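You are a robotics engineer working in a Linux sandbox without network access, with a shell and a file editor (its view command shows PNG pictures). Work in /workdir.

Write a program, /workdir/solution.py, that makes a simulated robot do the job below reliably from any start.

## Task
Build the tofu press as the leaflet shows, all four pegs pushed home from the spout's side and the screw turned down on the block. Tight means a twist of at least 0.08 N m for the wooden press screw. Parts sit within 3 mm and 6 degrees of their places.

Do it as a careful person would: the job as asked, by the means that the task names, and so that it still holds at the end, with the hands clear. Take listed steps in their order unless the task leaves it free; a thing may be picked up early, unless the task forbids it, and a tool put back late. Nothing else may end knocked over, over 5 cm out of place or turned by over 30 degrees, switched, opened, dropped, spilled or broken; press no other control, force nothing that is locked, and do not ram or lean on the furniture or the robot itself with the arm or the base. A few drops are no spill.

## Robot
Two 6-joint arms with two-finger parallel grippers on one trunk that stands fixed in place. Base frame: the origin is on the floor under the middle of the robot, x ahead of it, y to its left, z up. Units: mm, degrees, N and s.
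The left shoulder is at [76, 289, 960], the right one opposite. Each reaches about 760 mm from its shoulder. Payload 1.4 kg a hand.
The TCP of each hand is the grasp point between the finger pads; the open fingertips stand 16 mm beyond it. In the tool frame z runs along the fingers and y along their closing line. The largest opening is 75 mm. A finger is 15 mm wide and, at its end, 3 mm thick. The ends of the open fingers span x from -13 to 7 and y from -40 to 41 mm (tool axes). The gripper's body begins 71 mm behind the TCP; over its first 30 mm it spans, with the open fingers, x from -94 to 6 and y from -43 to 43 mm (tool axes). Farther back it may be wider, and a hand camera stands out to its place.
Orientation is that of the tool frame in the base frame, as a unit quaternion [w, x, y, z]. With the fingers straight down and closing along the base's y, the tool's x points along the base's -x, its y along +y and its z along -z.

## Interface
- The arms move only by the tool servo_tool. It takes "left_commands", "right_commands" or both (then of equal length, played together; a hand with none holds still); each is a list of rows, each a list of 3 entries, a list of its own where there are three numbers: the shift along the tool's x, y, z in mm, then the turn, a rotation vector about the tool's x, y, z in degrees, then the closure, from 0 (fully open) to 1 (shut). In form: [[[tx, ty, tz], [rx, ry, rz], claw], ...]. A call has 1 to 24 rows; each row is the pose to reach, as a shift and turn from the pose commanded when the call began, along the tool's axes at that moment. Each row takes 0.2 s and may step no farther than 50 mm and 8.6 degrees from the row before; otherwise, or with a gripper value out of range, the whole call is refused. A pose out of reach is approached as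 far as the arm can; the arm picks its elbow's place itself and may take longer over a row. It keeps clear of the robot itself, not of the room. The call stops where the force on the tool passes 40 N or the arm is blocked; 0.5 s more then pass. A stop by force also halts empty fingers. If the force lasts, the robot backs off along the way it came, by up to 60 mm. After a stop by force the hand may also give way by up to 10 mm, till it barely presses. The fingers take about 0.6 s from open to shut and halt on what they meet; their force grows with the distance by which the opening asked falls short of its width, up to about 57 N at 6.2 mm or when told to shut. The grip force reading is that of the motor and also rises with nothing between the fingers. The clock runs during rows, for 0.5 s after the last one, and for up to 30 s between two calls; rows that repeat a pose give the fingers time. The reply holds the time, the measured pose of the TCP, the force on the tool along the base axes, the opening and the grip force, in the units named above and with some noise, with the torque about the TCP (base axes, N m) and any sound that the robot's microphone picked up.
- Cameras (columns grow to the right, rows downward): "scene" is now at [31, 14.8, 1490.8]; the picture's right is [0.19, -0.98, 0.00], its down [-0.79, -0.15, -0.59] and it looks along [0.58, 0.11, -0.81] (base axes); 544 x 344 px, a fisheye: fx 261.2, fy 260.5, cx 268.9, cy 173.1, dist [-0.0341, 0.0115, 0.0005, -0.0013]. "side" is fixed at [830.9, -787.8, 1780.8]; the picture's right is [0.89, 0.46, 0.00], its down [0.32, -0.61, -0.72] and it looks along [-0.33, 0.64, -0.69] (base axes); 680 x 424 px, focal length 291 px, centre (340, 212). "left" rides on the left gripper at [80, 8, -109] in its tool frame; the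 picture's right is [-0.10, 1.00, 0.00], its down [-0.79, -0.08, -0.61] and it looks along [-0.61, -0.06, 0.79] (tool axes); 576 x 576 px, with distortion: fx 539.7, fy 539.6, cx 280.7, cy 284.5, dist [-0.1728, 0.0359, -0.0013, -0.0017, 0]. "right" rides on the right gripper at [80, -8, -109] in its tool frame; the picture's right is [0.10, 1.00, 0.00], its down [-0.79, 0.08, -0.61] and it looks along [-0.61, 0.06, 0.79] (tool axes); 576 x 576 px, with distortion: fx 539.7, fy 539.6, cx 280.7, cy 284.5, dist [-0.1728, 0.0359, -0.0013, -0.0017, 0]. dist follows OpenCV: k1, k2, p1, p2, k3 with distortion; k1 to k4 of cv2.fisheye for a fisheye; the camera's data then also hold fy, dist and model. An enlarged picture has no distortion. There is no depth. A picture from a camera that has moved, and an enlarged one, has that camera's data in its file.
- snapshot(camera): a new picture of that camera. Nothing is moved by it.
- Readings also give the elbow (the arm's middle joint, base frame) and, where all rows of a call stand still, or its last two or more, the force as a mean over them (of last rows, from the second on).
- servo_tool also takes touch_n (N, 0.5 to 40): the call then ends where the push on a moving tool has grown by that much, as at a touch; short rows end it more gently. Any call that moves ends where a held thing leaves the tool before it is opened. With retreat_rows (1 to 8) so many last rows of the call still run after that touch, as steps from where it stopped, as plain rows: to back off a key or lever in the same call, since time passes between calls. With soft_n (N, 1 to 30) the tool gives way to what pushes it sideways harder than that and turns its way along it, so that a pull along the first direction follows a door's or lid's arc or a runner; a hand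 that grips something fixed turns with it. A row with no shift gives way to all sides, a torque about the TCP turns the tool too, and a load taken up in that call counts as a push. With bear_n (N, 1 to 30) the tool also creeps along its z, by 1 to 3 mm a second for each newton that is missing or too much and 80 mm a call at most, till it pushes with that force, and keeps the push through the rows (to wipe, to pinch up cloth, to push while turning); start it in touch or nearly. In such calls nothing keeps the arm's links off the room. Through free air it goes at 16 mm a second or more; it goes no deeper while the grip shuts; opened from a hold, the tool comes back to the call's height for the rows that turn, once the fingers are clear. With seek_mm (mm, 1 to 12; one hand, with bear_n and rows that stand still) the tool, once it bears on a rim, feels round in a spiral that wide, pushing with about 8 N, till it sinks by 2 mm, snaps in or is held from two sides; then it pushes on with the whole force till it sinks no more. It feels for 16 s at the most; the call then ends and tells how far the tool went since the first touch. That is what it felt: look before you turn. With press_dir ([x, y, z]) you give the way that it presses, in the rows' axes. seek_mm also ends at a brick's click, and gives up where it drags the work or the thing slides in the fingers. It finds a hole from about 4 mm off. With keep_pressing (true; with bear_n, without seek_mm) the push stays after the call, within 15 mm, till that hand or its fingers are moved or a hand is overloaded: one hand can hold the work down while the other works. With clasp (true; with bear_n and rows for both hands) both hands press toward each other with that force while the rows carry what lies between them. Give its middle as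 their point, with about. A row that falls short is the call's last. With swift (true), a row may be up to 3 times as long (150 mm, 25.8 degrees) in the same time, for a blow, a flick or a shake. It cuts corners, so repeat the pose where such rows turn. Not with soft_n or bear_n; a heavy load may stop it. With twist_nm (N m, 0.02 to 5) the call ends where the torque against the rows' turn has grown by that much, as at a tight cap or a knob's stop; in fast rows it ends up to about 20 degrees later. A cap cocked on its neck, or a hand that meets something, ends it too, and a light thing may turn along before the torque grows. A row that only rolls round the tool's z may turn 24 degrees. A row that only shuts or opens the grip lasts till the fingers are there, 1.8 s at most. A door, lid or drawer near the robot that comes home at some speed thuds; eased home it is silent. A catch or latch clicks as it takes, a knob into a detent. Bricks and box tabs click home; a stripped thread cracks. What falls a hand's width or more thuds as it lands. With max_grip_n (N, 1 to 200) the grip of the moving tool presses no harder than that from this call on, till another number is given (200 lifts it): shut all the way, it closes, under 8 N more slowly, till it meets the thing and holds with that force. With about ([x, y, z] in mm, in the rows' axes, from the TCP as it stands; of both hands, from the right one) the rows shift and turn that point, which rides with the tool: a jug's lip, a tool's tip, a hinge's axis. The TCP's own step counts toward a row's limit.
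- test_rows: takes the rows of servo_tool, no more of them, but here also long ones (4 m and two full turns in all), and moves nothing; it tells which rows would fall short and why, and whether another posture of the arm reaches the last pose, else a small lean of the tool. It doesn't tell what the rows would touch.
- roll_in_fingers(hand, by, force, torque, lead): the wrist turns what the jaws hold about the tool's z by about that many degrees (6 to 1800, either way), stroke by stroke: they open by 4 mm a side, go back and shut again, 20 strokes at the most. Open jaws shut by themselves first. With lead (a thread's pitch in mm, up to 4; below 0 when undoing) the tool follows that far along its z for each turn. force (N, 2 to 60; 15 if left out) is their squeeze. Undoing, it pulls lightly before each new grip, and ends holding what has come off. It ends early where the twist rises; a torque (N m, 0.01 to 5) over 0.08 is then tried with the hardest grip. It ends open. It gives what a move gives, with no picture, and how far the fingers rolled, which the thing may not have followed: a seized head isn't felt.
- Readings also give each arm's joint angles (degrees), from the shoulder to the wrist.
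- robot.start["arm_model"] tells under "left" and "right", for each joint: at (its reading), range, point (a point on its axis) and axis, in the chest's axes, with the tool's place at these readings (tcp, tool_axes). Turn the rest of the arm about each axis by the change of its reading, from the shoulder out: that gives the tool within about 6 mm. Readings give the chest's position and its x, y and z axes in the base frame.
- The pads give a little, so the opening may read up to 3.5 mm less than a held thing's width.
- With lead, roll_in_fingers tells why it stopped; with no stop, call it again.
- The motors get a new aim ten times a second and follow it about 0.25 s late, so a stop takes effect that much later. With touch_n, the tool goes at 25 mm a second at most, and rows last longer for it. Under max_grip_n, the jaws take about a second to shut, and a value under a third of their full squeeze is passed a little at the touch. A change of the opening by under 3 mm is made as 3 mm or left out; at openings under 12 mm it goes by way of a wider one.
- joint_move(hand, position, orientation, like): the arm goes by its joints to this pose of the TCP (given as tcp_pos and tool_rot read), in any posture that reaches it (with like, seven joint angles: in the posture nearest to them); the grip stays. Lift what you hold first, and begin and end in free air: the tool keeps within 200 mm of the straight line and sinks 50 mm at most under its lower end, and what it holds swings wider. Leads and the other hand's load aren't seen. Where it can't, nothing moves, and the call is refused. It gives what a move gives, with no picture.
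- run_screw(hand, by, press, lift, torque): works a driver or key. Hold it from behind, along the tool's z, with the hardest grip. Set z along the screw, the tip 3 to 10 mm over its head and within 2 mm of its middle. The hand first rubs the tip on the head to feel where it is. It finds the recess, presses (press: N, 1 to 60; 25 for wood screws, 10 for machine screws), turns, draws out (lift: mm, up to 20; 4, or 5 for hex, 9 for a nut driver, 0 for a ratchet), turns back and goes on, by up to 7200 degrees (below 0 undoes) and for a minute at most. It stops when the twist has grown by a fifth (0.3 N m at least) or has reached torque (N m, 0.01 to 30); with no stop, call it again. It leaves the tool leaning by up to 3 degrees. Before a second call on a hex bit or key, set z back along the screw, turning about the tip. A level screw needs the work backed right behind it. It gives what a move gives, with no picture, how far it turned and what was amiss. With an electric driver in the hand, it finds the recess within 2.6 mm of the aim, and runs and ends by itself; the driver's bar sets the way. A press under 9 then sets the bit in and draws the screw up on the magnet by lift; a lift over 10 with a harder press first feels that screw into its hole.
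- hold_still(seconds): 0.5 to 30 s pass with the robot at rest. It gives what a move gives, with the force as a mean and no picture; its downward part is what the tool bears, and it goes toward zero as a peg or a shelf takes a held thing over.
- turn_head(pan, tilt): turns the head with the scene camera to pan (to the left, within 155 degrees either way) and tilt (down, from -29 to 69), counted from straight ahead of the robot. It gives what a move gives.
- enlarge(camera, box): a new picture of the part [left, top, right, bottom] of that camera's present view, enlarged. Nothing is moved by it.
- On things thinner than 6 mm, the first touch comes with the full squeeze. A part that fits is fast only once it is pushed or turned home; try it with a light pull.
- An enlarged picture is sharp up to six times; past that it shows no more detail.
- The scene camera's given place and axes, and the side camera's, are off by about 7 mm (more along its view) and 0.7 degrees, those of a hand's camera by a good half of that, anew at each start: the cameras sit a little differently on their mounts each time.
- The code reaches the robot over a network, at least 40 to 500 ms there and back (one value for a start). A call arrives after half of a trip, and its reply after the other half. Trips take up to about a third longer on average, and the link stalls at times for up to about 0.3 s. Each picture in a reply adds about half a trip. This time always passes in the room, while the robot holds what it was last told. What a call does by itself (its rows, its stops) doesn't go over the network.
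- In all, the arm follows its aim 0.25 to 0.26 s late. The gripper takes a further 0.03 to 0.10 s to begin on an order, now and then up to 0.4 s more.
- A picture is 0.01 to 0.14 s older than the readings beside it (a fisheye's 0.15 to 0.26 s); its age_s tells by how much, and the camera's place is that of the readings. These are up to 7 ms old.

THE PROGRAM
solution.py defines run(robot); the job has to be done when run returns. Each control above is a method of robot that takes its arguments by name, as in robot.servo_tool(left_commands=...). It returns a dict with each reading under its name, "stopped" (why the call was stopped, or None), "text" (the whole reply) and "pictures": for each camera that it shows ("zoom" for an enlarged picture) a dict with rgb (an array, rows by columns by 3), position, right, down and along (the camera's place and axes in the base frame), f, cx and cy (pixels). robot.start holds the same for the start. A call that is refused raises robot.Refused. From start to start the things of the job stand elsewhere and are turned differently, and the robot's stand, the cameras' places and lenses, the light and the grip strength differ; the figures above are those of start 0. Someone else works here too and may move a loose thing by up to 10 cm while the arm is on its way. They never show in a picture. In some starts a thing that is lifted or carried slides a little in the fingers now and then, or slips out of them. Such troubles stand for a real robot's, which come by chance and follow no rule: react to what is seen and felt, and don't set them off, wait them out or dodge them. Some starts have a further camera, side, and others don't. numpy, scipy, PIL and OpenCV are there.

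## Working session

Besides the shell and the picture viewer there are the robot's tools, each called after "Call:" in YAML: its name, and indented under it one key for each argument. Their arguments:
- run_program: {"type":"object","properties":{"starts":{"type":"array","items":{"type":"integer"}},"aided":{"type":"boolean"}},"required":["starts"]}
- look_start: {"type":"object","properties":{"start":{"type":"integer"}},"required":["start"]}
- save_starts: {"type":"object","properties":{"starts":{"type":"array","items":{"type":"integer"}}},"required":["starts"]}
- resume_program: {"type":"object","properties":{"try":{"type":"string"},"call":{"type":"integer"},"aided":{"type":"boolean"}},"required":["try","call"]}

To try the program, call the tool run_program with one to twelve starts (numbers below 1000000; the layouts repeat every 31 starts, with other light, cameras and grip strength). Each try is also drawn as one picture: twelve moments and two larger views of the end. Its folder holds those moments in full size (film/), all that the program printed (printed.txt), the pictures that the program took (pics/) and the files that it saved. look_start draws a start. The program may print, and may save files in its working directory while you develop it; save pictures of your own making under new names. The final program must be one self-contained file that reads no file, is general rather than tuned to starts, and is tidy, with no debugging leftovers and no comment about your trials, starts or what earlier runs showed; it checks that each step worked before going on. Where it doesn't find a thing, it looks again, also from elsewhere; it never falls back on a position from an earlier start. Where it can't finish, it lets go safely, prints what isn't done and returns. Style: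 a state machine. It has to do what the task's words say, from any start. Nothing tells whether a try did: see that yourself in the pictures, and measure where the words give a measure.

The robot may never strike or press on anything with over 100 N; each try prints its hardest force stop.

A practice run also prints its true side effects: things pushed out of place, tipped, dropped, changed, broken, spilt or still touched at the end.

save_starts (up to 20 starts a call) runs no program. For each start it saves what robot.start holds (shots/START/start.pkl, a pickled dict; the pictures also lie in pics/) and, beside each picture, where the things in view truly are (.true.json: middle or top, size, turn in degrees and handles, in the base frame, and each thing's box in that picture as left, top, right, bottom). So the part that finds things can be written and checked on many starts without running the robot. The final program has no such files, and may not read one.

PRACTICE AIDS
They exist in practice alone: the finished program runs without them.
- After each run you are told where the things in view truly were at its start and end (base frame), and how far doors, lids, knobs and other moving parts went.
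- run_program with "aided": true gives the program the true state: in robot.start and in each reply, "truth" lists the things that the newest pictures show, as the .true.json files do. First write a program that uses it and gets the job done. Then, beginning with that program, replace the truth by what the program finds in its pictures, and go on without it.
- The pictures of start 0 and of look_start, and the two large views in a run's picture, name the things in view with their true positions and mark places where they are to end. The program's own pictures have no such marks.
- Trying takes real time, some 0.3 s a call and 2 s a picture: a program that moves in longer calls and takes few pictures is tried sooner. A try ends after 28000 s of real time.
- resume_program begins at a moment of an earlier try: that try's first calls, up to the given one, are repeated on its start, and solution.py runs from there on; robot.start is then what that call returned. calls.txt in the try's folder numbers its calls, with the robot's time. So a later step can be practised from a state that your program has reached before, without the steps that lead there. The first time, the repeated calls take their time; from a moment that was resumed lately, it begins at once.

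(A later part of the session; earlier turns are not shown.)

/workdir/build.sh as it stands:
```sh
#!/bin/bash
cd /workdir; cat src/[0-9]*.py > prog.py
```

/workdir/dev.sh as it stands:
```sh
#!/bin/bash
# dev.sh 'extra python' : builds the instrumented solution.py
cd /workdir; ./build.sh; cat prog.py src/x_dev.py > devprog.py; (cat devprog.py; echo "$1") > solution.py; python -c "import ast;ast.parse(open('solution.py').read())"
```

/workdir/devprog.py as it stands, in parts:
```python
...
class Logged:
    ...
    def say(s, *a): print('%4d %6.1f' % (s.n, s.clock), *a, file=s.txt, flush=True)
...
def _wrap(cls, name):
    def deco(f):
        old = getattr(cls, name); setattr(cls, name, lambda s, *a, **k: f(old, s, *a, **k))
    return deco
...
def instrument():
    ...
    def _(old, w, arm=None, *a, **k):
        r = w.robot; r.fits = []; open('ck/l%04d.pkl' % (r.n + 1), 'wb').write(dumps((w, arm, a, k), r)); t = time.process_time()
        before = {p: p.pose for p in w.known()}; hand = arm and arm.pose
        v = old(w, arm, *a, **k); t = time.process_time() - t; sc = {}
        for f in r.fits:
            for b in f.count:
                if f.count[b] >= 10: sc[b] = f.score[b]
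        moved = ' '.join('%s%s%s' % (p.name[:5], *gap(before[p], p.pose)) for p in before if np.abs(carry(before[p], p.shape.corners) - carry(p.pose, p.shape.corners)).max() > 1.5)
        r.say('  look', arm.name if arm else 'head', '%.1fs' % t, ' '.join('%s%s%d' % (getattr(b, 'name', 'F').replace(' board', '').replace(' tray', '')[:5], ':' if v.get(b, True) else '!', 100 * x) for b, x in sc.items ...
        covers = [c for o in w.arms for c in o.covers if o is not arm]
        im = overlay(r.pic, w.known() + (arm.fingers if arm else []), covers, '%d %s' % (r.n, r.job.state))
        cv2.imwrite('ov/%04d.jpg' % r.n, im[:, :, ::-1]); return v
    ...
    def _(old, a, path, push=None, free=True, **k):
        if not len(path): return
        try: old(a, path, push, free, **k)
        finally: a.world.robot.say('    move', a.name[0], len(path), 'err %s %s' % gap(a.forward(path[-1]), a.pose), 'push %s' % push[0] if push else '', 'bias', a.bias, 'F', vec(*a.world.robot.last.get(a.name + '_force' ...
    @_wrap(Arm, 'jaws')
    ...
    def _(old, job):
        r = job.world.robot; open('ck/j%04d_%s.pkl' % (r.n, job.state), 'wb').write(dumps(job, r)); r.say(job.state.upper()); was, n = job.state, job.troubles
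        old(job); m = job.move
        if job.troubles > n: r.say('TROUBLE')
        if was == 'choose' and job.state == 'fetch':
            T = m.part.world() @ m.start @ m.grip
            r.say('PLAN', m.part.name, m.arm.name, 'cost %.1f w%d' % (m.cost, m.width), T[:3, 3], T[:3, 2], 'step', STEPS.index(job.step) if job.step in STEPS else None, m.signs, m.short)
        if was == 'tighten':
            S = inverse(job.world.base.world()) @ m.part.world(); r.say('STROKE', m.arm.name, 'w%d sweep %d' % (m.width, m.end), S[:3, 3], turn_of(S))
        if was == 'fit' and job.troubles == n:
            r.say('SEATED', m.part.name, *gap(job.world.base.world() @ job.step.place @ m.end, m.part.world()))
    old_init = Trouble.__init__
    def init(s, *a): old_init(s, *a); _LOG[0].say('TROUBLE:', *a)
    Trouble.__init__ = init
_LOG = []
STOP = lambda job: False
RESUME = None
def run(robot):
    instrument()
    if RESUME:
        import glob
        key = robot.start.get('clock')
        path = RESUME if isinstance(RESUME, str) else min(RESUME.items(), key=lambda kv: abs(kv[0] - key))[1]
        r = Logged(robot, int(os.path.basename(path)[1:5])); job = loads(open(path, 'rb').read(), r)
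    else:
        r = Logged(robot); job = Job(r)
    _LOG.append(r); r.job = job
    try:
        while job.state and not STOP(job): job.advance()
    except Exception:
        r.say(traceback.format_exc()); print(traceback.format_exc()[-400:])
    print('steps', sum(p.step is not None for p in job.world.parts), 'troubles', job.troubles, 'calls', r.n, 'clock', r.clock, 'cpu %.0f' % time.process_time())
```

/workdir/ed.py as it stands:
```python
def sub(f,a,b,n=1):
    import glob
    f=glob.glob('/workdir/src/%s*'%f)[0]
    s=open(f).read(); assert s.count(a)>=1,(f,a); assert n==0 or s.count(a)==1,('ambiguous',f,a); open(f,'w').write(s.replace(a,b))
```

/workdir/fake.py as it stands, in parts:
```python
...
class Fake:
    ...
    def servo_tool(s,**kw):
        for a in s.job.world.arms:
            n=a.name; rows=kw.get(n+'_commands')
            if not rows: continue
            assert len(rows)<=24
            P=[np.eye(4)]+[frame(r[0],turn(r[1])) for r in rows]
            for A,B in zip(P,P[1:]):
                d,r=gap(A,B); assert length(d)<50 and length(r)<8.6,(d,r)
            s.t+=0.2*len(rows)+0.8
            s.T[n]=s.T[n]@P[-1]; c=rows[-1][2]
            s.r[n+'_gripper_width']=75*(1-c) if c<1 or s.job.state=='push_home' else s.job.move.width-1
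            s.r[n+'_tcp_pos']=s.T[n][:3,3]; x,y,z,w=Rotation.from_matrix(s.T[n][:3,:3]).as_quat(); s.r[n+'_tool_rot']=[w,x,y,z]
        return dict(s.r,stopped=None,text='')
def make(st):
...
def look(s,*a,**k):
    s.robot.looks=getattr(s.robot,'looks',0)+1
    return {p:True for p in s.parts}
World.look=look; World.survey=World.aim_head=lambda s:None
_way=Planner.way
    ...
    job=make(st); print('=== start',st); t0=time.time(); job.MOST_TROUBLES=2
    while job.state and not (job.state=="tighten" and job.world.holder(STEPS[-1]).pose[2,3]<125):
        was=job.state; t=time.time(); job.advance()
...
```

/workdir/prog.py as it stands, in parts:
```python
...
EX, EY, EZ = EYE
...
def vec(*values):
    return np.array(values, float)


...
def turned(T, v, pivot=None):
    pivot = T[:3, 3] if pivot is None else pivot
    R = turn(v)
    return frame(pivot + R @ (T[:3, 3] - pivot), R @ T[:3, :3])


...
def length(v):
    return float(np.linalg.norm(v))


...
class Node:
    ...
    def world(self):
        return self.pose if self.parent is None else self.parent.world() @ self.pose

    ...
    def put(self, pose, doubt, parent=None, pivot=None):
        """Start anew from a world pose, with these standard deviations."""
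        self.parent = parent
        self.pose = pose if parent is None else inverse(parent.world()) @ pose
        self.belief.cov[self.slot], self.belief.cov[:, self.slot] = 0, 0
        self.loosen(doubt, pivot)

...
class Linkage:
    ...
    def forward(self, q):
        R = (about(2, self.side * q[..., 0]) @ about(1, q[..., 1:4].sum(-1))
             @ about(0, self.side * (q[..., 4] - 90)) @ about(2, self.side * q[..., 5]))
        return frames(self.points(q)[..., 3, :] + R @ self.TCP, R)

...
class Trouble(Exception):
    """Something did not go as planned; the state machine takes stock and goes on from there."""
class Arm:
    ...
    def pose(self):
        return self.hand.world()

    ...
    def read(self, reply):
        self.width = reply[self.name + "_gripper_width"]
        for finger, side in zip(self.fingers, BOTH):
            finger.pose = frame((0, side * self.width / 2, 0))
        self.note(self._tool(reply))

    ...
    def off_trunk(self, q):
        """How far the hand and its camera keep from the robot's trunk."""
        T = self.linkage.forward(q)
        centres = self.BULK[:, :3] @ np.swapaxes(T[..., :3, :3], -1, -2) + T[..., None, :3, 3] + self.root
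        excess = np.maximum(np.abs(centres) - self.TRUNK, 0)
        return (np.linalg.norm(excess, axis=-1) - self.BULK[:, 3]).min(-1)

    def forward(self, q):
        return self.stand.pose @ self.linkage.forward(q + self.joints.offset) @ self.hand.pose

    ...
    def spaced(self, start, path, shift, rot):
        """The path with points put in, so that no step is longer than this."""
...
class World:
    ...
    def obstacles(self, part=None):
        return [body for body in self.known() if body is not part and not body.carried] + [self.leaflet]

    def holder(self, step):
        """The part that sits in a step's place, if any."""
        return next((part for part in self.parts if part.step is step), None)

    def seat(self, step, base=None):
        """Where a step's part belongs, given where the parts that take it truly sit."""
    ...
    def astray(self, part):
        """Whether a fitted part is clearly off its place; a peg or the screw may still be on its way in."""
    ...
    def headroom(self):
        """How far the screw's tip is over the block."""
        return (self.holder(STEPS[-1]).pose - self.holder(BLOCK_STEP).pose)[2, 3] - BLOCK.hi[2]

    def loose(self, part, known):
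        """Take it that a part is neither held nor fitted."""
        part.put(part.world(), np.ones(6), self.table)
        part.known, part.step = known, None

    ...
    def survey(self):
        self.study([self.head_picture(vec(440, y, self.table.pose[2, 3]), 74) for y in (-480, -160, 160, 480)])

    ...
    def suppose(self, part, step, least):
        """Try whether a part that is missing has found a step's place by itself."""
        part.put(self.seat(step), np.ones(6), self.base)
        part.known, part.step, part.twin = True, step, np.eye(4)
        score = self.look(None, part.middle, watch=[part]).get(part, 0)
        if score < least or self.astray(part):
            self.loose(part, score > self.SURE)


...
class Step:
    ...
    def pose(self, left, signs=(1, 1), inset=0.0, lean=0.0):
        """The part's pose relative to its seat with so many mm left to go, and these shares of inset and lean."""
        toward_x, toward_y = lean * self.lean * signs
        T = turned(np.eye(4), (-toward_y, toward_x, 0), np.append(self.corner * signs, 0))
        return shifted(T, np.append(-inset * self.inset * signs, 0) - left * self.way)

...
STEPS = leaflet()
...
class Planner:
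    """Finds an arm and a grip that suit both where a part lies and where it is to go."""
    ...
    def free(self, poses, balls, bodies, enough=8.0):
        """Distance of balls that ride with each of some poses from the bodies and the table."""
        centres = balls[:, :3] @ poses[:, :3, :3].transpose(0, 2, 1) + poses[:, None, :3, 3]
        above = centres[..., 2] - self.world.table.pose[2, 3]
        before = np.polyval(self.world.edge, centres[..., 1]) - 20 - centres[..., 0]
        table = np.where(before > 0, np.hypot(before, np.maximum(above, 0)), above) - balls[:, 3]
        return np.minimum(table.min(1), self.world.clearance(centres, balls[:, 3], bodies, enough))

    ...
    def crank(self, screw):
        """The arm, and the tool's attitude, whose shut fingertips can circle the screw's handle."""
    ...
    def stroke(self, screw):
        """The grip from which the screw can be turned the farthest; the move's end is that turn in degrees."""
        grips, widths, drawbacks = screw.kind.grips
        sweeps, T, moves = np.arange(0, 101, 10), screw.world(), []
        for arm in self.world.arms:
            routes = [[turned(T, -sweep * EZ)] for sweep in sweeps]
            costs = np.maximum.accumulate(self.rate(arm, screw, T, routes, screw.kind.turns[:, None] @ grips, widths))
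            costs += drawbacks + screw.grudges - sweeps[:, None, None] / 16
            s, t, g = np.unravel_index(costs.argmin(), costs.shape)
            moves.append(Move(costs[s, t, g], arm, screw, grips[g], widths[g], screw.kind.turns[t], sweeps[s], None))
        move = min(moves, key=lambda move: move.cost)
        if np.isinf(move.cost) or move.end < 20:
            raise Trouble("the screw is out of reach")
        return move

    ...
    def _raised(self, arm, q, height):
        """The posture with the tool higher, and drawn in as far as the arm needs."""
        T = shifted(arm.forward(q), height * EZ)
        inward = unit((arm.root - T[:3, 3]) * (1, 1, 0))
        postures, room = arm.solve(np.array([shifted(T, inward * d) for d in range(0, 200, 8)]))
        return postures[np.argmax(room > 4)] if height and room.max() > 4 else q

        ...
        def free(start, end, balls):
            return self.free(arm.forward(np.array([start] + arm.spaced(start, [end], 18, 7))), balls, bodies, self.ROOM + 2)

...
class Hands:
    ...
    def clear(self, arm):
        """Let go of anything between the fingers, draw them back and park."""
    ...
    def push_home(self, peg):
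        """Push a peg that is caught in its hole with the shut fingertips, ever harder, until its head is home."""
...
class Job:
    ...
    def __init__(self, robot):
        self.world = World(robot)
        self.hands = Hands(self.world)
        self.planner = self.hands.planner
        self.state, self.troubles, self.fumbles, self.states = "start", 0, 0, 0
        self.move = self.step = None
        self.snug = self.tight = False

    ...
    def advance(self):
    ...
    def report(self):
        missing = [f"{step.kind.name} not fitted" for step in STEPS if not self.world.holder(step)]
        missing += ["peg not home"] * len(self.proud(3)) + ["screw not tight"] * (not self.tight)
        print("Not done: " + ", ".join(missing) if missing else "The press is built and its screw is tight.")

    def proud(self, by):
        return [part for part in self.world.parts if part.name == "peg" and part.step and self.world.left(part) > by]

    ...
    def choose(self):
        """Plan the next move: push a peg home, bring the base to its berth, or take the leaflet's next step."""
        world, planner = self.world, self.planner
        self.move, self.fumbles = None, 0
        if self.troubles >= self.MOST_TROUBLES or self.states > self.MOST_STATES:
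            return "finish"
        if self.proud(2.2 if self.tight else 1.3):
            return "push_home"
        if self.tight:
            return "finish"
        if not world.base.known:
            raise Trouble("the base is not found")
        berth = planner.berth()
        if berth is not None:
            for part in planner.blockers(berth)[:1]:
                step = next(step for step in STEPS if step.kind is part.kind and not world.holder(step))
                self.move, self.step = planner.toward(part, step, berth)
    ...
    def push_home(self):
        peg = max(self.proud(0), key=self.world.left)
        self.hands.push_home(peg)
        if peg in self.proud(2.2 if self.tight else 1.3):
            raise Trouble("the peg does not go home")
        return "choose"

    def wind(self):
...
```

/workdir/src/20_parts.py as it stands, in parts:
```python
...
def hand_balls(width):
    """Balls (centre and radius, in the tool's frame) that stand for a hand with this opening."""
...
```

```bash
cd /workdir && ./build.sh && python -c "import prog; print('ok')" && wc -l prog.py && grep -n "def " src/80_machine.py | wc -l && grep -n "PITCH =" src/20_parts.py && cat smoke.py && cat q4.py
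```

```text
ok
2372 prog.py
23
9:BASE_WEIGHT, FEET, PITCH = 11.0, 3.0, 2.0
# runs the instrumented program offline against logged pictures, only to catch coding errors
import os,shutil,fake
from devprog import *
import devprog
from lg import load,pic,shots
L=load('runs/005_start1'); start=dict(L[0][2]); start['pictures']={k:pic(c) for k,c in start['pictures'].items()}
tiles=[c for _,c,_ in shots(L,'scene')[:4]]; hand={n:[c for _,c,_ in shots(L,n)] for n in('left','right')}
class F(fake.Fake):
    k=0
    @property
    def job(s): return devprog._LOG[0].job
    def turn_head(s,**k): return dict(s.r)
    def snapshot(s,**k): return dict(pictures=dict(scene=tiles[0]))
    def enlarge(s,camera,box):
        if camera=='scene': s.k+=1; return dict(pictures=dict(zoom=tiles[(s.k-1)%4]))
        T=s.T[camera]@[a for a in s.job.world.arms if a.name==camera][0].mount
        return dict(pictures=dict(zoom=dict(hand[camera][0],position=T[:3,3],right=T[:3,0],down=T[:3,1],along=T[:3,2])))
shutil.rmtree('/tmp/smoke',ignore_errors=True); os.makedirs('/tmp/smoke'); os.chdir('/tmp/smoke')
devprog.STOP=lambda job: job.troubles>=2
run(F(start)); print(open('dev.txt').read()[:3000])
import rp, numpy as np, lg, sys, glob, pickle, time
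from rp import *
from collections import defaultdict
R=defaultdict(list)
for d in ('runs/015_start1','runs/015_start13','runs/015_start8','runs/015_start3'):
  for f in sorted(glob.glob(d+'/ck/l*.pkl')):
    n=int(f[-8:-4])
    w,arm,a,k=look_at(d,n)
    if arm is None or not k.get('watch') or n not in w.robot.L: continue
    p=k['watch'][0]
    if p.name not in sys.argv[1:]: continue
    p.shape=KIND[p.name].shape
    for q in w.parts: q.kind=KIND[q.name]; q.shape=q.kind.shape
    before=inverse(arm.pose)@p.world(); fits=[]
    old=w._fitted
    def ff(*x,**y): r=old(*x,**y); fits.append(r); return r
    w._fitted=ff; v=w.look(arm,*a,**k)
    after=inverse(arm.pose)@p.world(); e=carry(after,p.kind.centre)-carry(before,p.kind.centre)
    sc=[f.score[p] for f in fits if f.count.get(p,0)>=10]
    if sc: R[p.name,'held' if p.carried else 'seated' if p.step else 'loose'].append((sc[-1],*e))
    if p.name=='screw' and d[-1]=='8' and n>490: print(n,sc,e)
for k,v in R.items(): v=np.array(v); print(k,len(v),'score %.2f min %.2f'%(v[:,0].mean(),v[:,0].min()),'mean',v[:,1:].mean(0),'sd',v[:,1:].std(0))
```

```bash
cd /workdir && cat > e_c.py <<'EOF'
from ed import sub
sub('55', '''        part.put(self.seat(step), np.ones(6), self.base)
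        part.known, part.step, part.twin = True, step, np.eye(4)
        score = self.look(None, part.middle, watch=[part]).get(part, 0)
        if score < least or self.astray(part):
            self.loose(part, score > self.SURE)
''', '''        screw = part.name == "screw"
        for yaw, left in itertools.product(range(0, 180, 30), (-4, -12)) if screw else [(0, short) for short in step.shorts]:
            part.put(turned(self.seat(step) @ step.pose(left), yaw * EZ), 1 + 2 * np.append(np.abs(step.way), 4 * screw * EZ), self.base)
            part.known, part.step, part.twin = True, step, np.eye(4)
            score = self.look(None, part.middle, watch=[part]).get(part, 0)
            if score > least and not self.astray(part):
                return
            self.loose(part, score > self.SURE)
            if part.known:
                return
''')
sub('80', '''        for arm in self.world.arms:
            if arm.held and (arm.width < arm.span - 2.5 or self.fumbles > 1):
                self.world.loose(arm.held, False)
            elif arm.held:
                return "put_down"
            self.hands.clear(arm)
        self.world.survey()
''', '''        world, lost = self.world, None
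        for arm in world.arms:
            if arm.held and (arm.width < arm.span - 2.5 or self.fumbles > 1):
                lost = arm.held
                world.loose(lost, False)
            elif arm.held:
                return "put_down"
            self.hands.clear(arm)
        if lost and self.step and length((lost.middle - world.seat(self.step)[:3, 3])[:2]) < 60:
            world.suppose(lost, self.step, world.SURE)
        world.survey()
''')
sub('80', '''        if self.proud(2.2 if self.tight else 1.3):
            return "push_home"
''', '''        if self.proud(min(1.3 + 0.8 * self.tight + 0.2 * self.pushes, 2.8)):
            return "push_home"
        self.pushes = 0
''')
sub('80', '''        peg = max(self.proud(0), key=self.world.left)
        self.hands.push_home(peg)
        if peg in self.proud(2.2 if self.tight else 1.3):
            raise Trouble("the peg does not go home")
''', '''        peg = max(self.proud(0), key=self.world.left)
        self.pushes += 1
        self.hands.push_home(peg)
        if self.pushes > 3 and peg in self.proud(2.8):
            raise Trouble("the peg does not go home")
''')
sub('80', '''        self.state, self.troubles, self.fumbles, self.states = "start", 0, 0, 0
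        self.move = self.step = None
''', '''        self.state, self.move, self.step = "start", None, None
        self.states = self.troubles = self.fumbles = self.pushes = 0
''')
sub('x_dev', """':' if v.get(b, True) else '!'""", """':' if v.get(b, 1) > 0.36 else '!'""")
sub('x_dev', """        old(job); m = job.move
""", """        old(job); m = job.move
        if was in ('inspect', 'wind', 'tighten'):
            w = job.world; sc = w.holder(STEPS[-1])
            r.say('STATE', 'pegs', vec(*[w.left(p) for p in w.parts if p.name == 'peg' and p.step]), 'room %.1f' % w.headroom() if sc else '', 'snug', job.snug, 'tight', job.tight)
""")
sub('x_dev', "        if was == 'tighten':\n", "        if was == 'tighten' and m:\n")
sub('x_dev', """if a.world.robot.job.state == 'tighten' else ''""", """if a.world.robot.job.state in ('tighten', 'wind') else ''""")
sub('x_dev', """    old_init = Trouble.__init__
""", """    for name in [n for n, f in vars(Job).items() if callable(f) and n not in ('advance', 'run', '__init__', 'proud', 'chosen', 'report')]:
        @_wrap(Job, name)
        def _(old, job):
            try: return old(job)
            except (ValueError, IndexError, cv2.error): job.world.robot.say('TROUBLE: BUG', traceback.format_exc()); raise
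    old_init = Trouble.__init__
""")
sub('x_dev', """STOP = lambda job: False
""", """STOP = lambda job: False
AFTER = lambda job: None
""")
sub('x_dev', """        while job.state and not STOP(job): job.advance()
""", """        while job.state and not STOP(job): job.advance()
        job.report(); AFTER(job)
""")
import re
s=open('fake.py').read()
s=s.replace("return {p:True for p in s.parts}","return {p:0.9 for p in s.parts}")
s=s.replace("s.job.state=='push_home'","s.job.state in('push_home','wind')")
s=s.replace("""while job.state and not (job.state=="tighten" and job.world.holder(STEPS[-1]).pose[2,3]<125):""","""while job.state:
        if job.state=='wind' and job.world.headroom()<2: job.snug=True; job.state='tighten'
        if job.state=='wind': a,R=job.planner.crank(job.world.holder(STEPS[-1])); print('wind',a.name,R[:,2],job.world.headroom().round(1))
        if job.state=='inspect' and was=='tighten': job.tight=True""")
open('fake.py','w').write(s)
EOF
python e_c.py && ./ft.sh | awk '!/^wind/ || ++k%3==1' | head -120
```

```text
=== start 1
 4.0s screw      left  cost  6.8 w57 from [320. -67. 754.] z[ 0.  0. -1.] room 31 to [357. 495. 755.] z[ 0.  0. -1.] room 31 ASIDE
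 2.5s peg        left  cost  7.0 w16 from [343. 390. 764.] z[-0. -0. -1.] room 56 to [332. 536. 757.] z[ 0. -0. -1.] room 50 ASIDE
wind right [ 0.4  0.1 -0.9] 16.3
stroke right 17 100 [ 0.5 -0.1 -0.9] 0.5s
cpu 25 sim 910 looks 177
=== start 3
 3.6s grate      right cost  6.7 w14 from [377. -97. 757.] z[-0.  0. -1.] room 47 to [ 404. -520.  757.] z[ 0.  0. -1.] room 44 ASIDE
 3.5s screw      left  cost  6.8 w57 from [364. 128. 758.] z[-0.  0. -1.] room 50 to [405. 555. 758.] z[ 0.  0. -1.] room 27 ASIDE
wind left [ 0.3 -0.2 -0.9] 16.3
stroke left 57 100 [-0.1 -0.5 -0.9] 0.4s
cpu 24 sim 949 looks 182
=== start 6
 3.9s grate      right cost  7.1 w14 from [ 301. -219.  757.] z[-0.  0. -1.] room 25 to [ 334. -664.  757.] z[-0.  0. -1.] room 33 ASIDE
 7.9s upright    right cost  5.2 w34 from [ 556. -413.  766.] z[ 0.  0. -1.] room 17 to [ 399. -668.  759.] z[-0.  0. -1.] room 27 ASIDE
 0.2s peg        right cost  8.8 w16 from [303. 150. 766.] z[-0.   0.3 -1. ] room 27 to [ 436. -272.  790.] z[-0.   0.9 -0.5] room 17 short 28
      way close fit peg -7.0 53 78 3
 0.2s peg        left  cost  6.6 w16 from [303. 198. 767.] z[-0. -0. -1.] room 27 to [429.   1. 790.] z[ 0.  -0.9 -0.5] room 34 short 28
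 2.5s peg        left  cost  4.6 w16 from [303. 242. 767.] z[-0.  0. -1.] room 27 to [392. 428. 760.] z[ 0. -0. -1.] room 49 ASIDE
 2.5s peg        left  cost  4.6 w16 from [304. 287. 767.] z[-0.  0. -1.] room 28 to [368. 356. 760.] z[ 0. -0. -1.] room 55 ASIDE
 2.8s screw      left  cost  6.8 w57 from [467. 373. 757.] z[-0.  0. -1.] room 41 to [415. 397. 758.] z[-0. -0. -1.] room 20 ASIDE
wind right [ 0.4 -0.1 -0.9] 16.3
stroke right 17 100 [ 0.6 -0.3 -0.8] 0.6s
cpu 40 sim 1002 looks 194
=== start 7
 4.6s screw      left  cost  7.4 w57 from [369. 186. 800.] z[ 0.7  0.3 -0.6] room 28 to [341. 582. 756.] z[ 0.6 -0.2 -0.8] room 22 ASIDE
 0.3s peg        left  cost  8.8 w16 from [353. 303. 766.] z[ 0.5 -0.  -0.9] room 25 to [421. -95. 796.] z[ 0.5 -0.  -0.9] room 50 short 28
wind left [ 0.2 -0.4 -0.9] 16.3
stroke left 57 100 [-0.1 -0.5 -0.9] 0.5s
cpu 24 sim 927 looks 177
=== start 8
 3.5s screw      right cost  6.8 w57 from [399.  43. 754.] z[-0. -0. -1.] room 31 to [ 477. -479.  754.] z[ 0.  0. -1.] room 26 ASIDE
wind left [ 0.3 -0.2 -0.9] 16.3
stroke left 57 100 [ 0.4 -0.7 -0.6] 0.4s
cpu 18 sim 914 looks 175
=== start 9
 2.7s screw      left  cost  6.8 w57 from [385.  50. 755.] z[ 0. -0. -1.] room 43 to [388. 498. 756.] z[ 0. -0. -1.] room 49 ASIDE
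 2.5s peg        left  cost  7.0 w16 from [378. 381. 765.] z[-0. -0. -1.] room 52 to [440. 440. 758.] z[ 0. -0. -1.] room 41 ASIDE
 2.1s peg        left  cost  7.0 w16 from [379. 337. 765.] z[-0. -0. -1.] room 53 to [368. 548. 758.] z[ 0. -0. -1.] room 44 ASIDE
 0.3s peg        left  cost  6.1 w16 from [357. 548. 753.] z[ 0.8  0.  -0.6] room 39 to [ 426. -183.  790.] z[ 0.8  0.  -0.6] room 14 short 0
wind right [ 0.4  0.1 -0.9] 16.3
stroke right 17 100 [ 0.5 -0.1 -0.9] 0.3s
cpu 19 sim 941 looks 184
=== start 10
 4.1s screw      left  cost  6.8 w57 from [327. -25. 757.] z[ 0.  0. -1.] room 41 to [364. 510. 757.] z[ 0. -0. -1.] room 51 ASIDE
 2.7s peg        left  cost  6.8 w16 from [349. 249. 766.] z[-0.  0. -1.] room 56 to [404. 440. 759.] z[ 0. -0. -1.] room 47 ASIDE
 2.6s peg        left  cost  6.8 w16 from [349. 293. 766.] z[-0. -0. -1.] room 56 to [428. 476. 759.] z[ 0. -0. -1.] room 41 ASIDE
 2.5s peg        left  cost  6.8 w16 from [349. 338. 766.] z[-0.  0. -1.] room 56 to [320. 548. 759.] z[ 0. -0. -1.] room 50 ASIDE
wind right [ 0.3  0.2 -0.9] 16.3
stroke right 17 100 [ 0.5 -0.1 -0.9] 0.5s
cpu 30 sim 957 looks 187
=== start 11
 0.3s peg        right cost  6.5 w16 from [343. 204. 762.] z[ 0.3  0.2 -0.9] room 31 to [ 430. -213.  789.] z[ 0.3  0.7 -0.7] room 43 short 12
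 2.7s screw      left  cost  7.6 w57 from [266. 140. 754.] z[-0.2  0.1 -1. ] room 20 to [390. 447. 754.] z[ 0.1 -0.2 -1. ] room 33 ASIDE
wind right [ 0.4  0.1 -0.9] 16.3
stroke right 17 100 [ 0.5 -0.1 -0.9] 0.4s
cpu 21 sim 940 looks 181
=== start 13
 3.2s upright    right cost  3.5 w34 from [ 567. -299.  764.] z[ 0.   0.5 -0.9] room 22 to [ 409. -538.  803.] z[ 0.7  0.6 -0.5] room 29 ASIDE
wind right [ 0.3  0.2 -0.9] 16.3
stroke right 17 100 [ 0.5 -0.1 -0.9] 0.7s
cpu 21 sim 937 looks 177
=== start 15
 2.5s screw      left  cost  6.8 w57 from [462. 542. 747.] z[ 0. -0. -1.] room 23 to [408. 502. 748.] z[-0. -0. -1.] room 47 ASIDE
wind left [ 0.3 -0.2 -0.9] 16.3
stroke left 57 100 [-0.1 -0.3 -0.9] 0.6s
cpu 21 sim 921 looks 177
=== start 16
 2.0s peg        left  cost  6.9 w16 from [340. 395. 773.] z[-0. -0. -1.] room 55 to [356. 488. 765.] z[ 0. -0. -1.] room 50 ASIDE
 1.9s peg        left  cost  6.9 w16 from [340. 350. 773.] z[-0. -0. -1.] room 55 to [380. 452. 765.] z[ 0. -0. -1.] room 49 ASIDE
 2.4s peg        left  cost  6.9 w16 from [340. 305. 773.] z[-0. -0. -1.] room 54 to [308. 524. 765.] z[ 0. -0. -1.] room 52 ASIDE
wind right [ 0.3  0.2 -0.9] 16.3
stroke right 17 100 [ 0.5 -0.1 -0.9] 0.3s
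cpu 24 sim 944 looks 187
=== start 4
 2.8s grate      right cost  6.7 w14 from [ 377. -106.  751.] z[ 0.  0. -1.] room 49 to [ 428. -544.  751.] z[ 0.  0. -1.] room 38 ASIDE
 3.4s screw      left  cost  6.8 w57 from [440.  62. 751.] z[-0.  0. -1.] room 33 to [387. 586. 752.] z[ 0. -0. -1.] room 25 ASIDE
wind left [ 0.3 -0.2 -0.9] 16.3
stroke left 57 100 [-0.1 -0.5 -0.9] 0.5s
cpu 25 sim 976 looks 182
```

```bash
cd /workdir && cat > q5.py <<'EOF'
import fake
from fake import *
job=make(6); job.MOST_TROUBLES=2
def way(s,arm,goal,opening):
    c=fake._way(s,arm,goal,opening)
    if arm.held and arm.held.name=='peg':
        balls=hand_balls(arm.width); path=np.array(arm.spaced(c[0],c[1:],8,3)); P=arm.forward(path)
        fr=s.free(P,balls,s.world.obstacles(arm.held),24)
        if fr.min()<4:
            k=fr.argmin(); print('corners',[(arm.forward(q)[:3,3],q) for q in (arm.q,*c)]); print(P[k][:3,3],P[k][:3,2])
            for b in s.world.obstacles(arm.held): 
                f=s.free(P[k:k+1],balls,[b],24)
                if f[0]<10: print(getattr(b,'name','leaf'),f)
            for h in (0,20,45,75,110,160,220): q=s._raised(arm,goal,h); print(h,arm.forward(q)[:3,3],q)
            raise SystemExit
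    return c
Planner.way=way
while job.state: job.advance()
EOF
OMP_NUM_THREADS=1 python q5.py
```

```text
corners [(array([303.2, 149.7, 790.4]), array([54.7, 57.7, 64.6, 45.7, 80.9, 56.1])), (array([ 276.5,  100.5, 1010.4]), array([53.6, 39.6, 46.4, 82.3, 80.6, 55. ])), (array([ 371.9, -273.7,  900.4]), array([-18. ,  40.7,  90.5,  79.2,  35.4, -35.1])), (array([ 371.9, -273.7,  790.4]), array([-18. ,  55. ,  93.7,  61.9,  35.5, -35.2]))]
[ 381.8 -225.2  911.5] [-0.2  0.8 -0.6]
upright [-7.]
0 [ 371.9 -273.7  790.4] [-18.   55.   93.7  61.9  35.5 -35.2]
20 [ 371.9 -273.7  810.4] [-18.   52.   93.9  64.7  35.4 -35.2]
45 [ 371.9 -273.7  835.4] [-18.   48.4  93.7  68.4  35.4 -35.2]
75 [ 371.9 -273.7  865.4] [-18.   44.6  92.7  73.2  35.4 -35.1]
110 [ 371.9 -273.7  900.4] [-18.   40.7  90.5  79.2  35.4 -35.1]
160 [ 371.9 -273.7  790.4] [-18.   55.   93.7  61.9  35.5 -35.2]
220 [ 371.9 -273.7  790.4] [-18.   55.   93.7  61.9  35.5 -35.2]
```

```bash
cd /workdir && cat > e_d.py <<'EOF'
from ed import sub
sub('60', '''        best = np.inf, None
        for i, j in sorted(itertools.product(range(len(heights)), repeat=2), key=lambda pair: costs[0][pair[0]] + costs[1][pair[1]]):
            if costs[0][i] + costs[1][j] >= best[0]:
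                break
            room = free(ups[0][i], ups[1][j], first if later is first else np.vstack([first, later])).min()
            cost = costs[0][i] + costs[1][j] + 30 * max(self.ROOM - room, 0)
            if cost < best[0]:
                best = cost, (ups[0][i], ups[1][j], goal)
        return best[1]
''', '''        best, balls = (np.inf,), first if later is first else np.vstack([first, later])
        for i, j in sorted(itertools.product(range(len(heights)), repeat=2), key=lambda pair: costs[0][pair[0]] + costs[1][pair[1]]):
            if costs[0][i] + costs[1][j] >= best[0]:
                break
            room = free(ups[0][i], ups[1][j], balls).min()
            best = min(best, (costs[0][i] + costs[1][j] + 30 * max(self.ROOM - room, 0), i, j, room))
        a, b, room = ups[0][best[1]], ups[1][best[2]], best[3]
        corners = [a, b, goal]
        for back, share in itertools.product((10, 20, 32), (0.5, 0.85, 0.15)):
            via = a + share * (b - a) - vec(0, back, 0, 0, 0, 0)
            if room < 10 and min(arm.linkage.room(via), arm.off_trunk(via)) > 3:
                detour = min(free(a, via, balls).min(), free(via, b, balls).min())
                if detour > room + 1:
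                    room, corners = detour, [a, via, b, goal]
        return corners
''')
sub('60', '''        """Postures (raised, raised over the goal, the goal) through which the arm gets there without touching anything."""''',
 '''        """Postures (raised, maybe drawn back, raised over the goal, the goal) that lead there without touching anything."""''')
EOF
python e_d.py && ./build.sh && OMP_NUM_THREADS=1 python fake.py 6 | grep -v cost; ./dev.sh '' && OMP_NUM_THREADS=1 python smoke.py | cut -c1-180 | tail -30
```

```text
=== start 6
wind right [ 0.4 -0.1 -0.9] 16.3
wind right [ 0.4 -0.1 -0.9] 9.6
wind right [ 0.4 -0.1 -0.9] 2.8
stroke right 17 100 [ 0.6 -0.3 -0.8] 0.5s
cpu 43 sim 1002 looks 194
   8    0.0   survey 12s missing [] moved []
   8    0.0 CALIBRATE
   9    0.0     move l 14 err [0. 0. 0.] [-0. -0. -0.]  bias [ 0. -0.  0.  0.  0.  0.] F [0.4 0.  0.4]  w 75.0
  10    0.0   look left 2.8s F:95 F:98 left!17 base!4 long!10 end!14 end!20 block!13 peg!16 peg!15 peg!3 long:33 hand [ 0. -0. -0.][-0. -0.  0.] | 
  11    0.0     move l 10 err [0. 0. 0.] [-0.  0. -0.]  bias [ 0. -0.  0.  0.  0.  0.] F [0.4 0.  0.4]  w 24.999999999999993
  12    0.0   look left 3.3s F:1 F:3 left!13 right!6 base!16 lid!4 long!9 screw!0 block!7 end:11 hand [0. 0. 0.][-0.  0.  0.] | 
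  13    0.0     move l 17 err [ 0. -0.  0.] [-0. -0. -0.]  bias [ 0. -0.  0. -0.  0.  0.] F [0.4 0.  0.4]  w 50.0
  14    0.0   look left 3.3s F:2 F:5 left!8 base!8 long!17 long!21 end!10 end!14 block!9 peg!4 hand [0. 0. 0.][ 0. -0. -0.] | 
  15    0.0     move l 20 err [-0.  0. -0.] [-0. -0.  0.]  bias [ 0. -0.  0.  0.  0.  0.] F [0.4 0.  0.4]  w 50.0
  16    0.0     move r 12 err [0. 0. 0.] [-0.  0. -0.]  bias [-0.  0. -0.  0.  0. -0.] F [-0.7 -0.5 -0.2]  w 75.0
  17    0.0   look right 2.3s F:87 F:74 right!5 base!23 grate!8 uprig!9 uprig!9 lid!15 beam:18 screw:21 hand [-0.  0.  0.][ 0. -0. -0.] | 
  18    0.0     move r 10 err [0. 0. 0.] [0. 0. 0.]  bias [-0. -0. -0.  0.  0. -0.] F [-0.7 -0.5 -0.2]  w 24.999999999999993
  19    0.0   look right 4.0s F:4 F:2 left!8 right!9 base!14 uprig!15 uprig!25 lid!7 end!0 screw!9 block!0 grate:10 peg:6 peg:8 hand [-0. -0.  0.][-0.  0.  0.] | 
  20    0.0     move r 15 err [0. 0. 0.] [ 0. -0. -0.]  bias [-0. -0.  0.  0.  0. -0.] F [-0.7 -0.5 -0.2]  w 50.0
  21    0.0   look right 2.6s F:3 F:3 right!7 base!15 beam!24 grate!14 uprig!20 uprig!23 lid!12 hand [-0.  0.  0.][-0.  0.  0.] | 
  21    0.0 CHOOSE
  21    0.0 PLAN screw right cost 6.5 w57 [320.2 -66.9 754.5] [ 0.  0. -1.] step None None 0
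  21    0.0 FETCH
  22    0.0     move r 8 err [0. 0. 0.] [ 0. -0. -0.]  bias [-0. -0. -0.  0.  0. -0.] F [-0.7 -0.5 -0.2]  w 75.0
  23    0.0   look right 0.7s base!25 screw!20 hand [-0.  0. -0.][-0.  0. -0.] | 
  24    0.0   look head 0.2s left:62 right:47 base:85 beam:82 grate:88 uprig:87 long:81 long:70 end:77 end:72  | 
  24    0.0 TROUBLE: the screw is not where it was expected
  24    0.0 TROUBLE
  24    0.0 RECOVER
  26    0.0     move r 6 err [-0. -0.  0.] [-0.  0. -0.]  bias [-0. -0. -0.  0.  0. -0.] F [-0.7 -0.5 -0.2]  w 75.0
  27    0.0     move r 18 err [-0. -0.  0.] [ 0. -0.  0.]  bias [-0. -0. -0.  0.  0. -0.] F [-0.7 -0.5 -0.2]  w 75.0
  31    0.0   survey 1s missing [] moved []
  31    0.0 INSPECT
  32    0.0   look head 0.1s left:75 right:84 base:86 uprig:89 uprig:87 screw:62  | 
  33    0.0   look head 0.2s left:79 base:81 long:83 long:79 end:85 end:83 block:84 peg:85 peg:86 peg:84 peg:
```

```bash
cd /workdir && ./dev.sh 'STOP=lambda job: job.troubles>=6 or job.world.robot.clock>1800
def AFTER(job):
    r=job.world.robot
    if job.tight and int(r.start["left_tcp_pos"][0])%3==0:
        for lag in (4,7):
            r.say("OVERTWIST",lag); job.hands.TIGHT_LAG=lag; job.state="tighten"; job.advance()
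'
```

```text
(no output)
```

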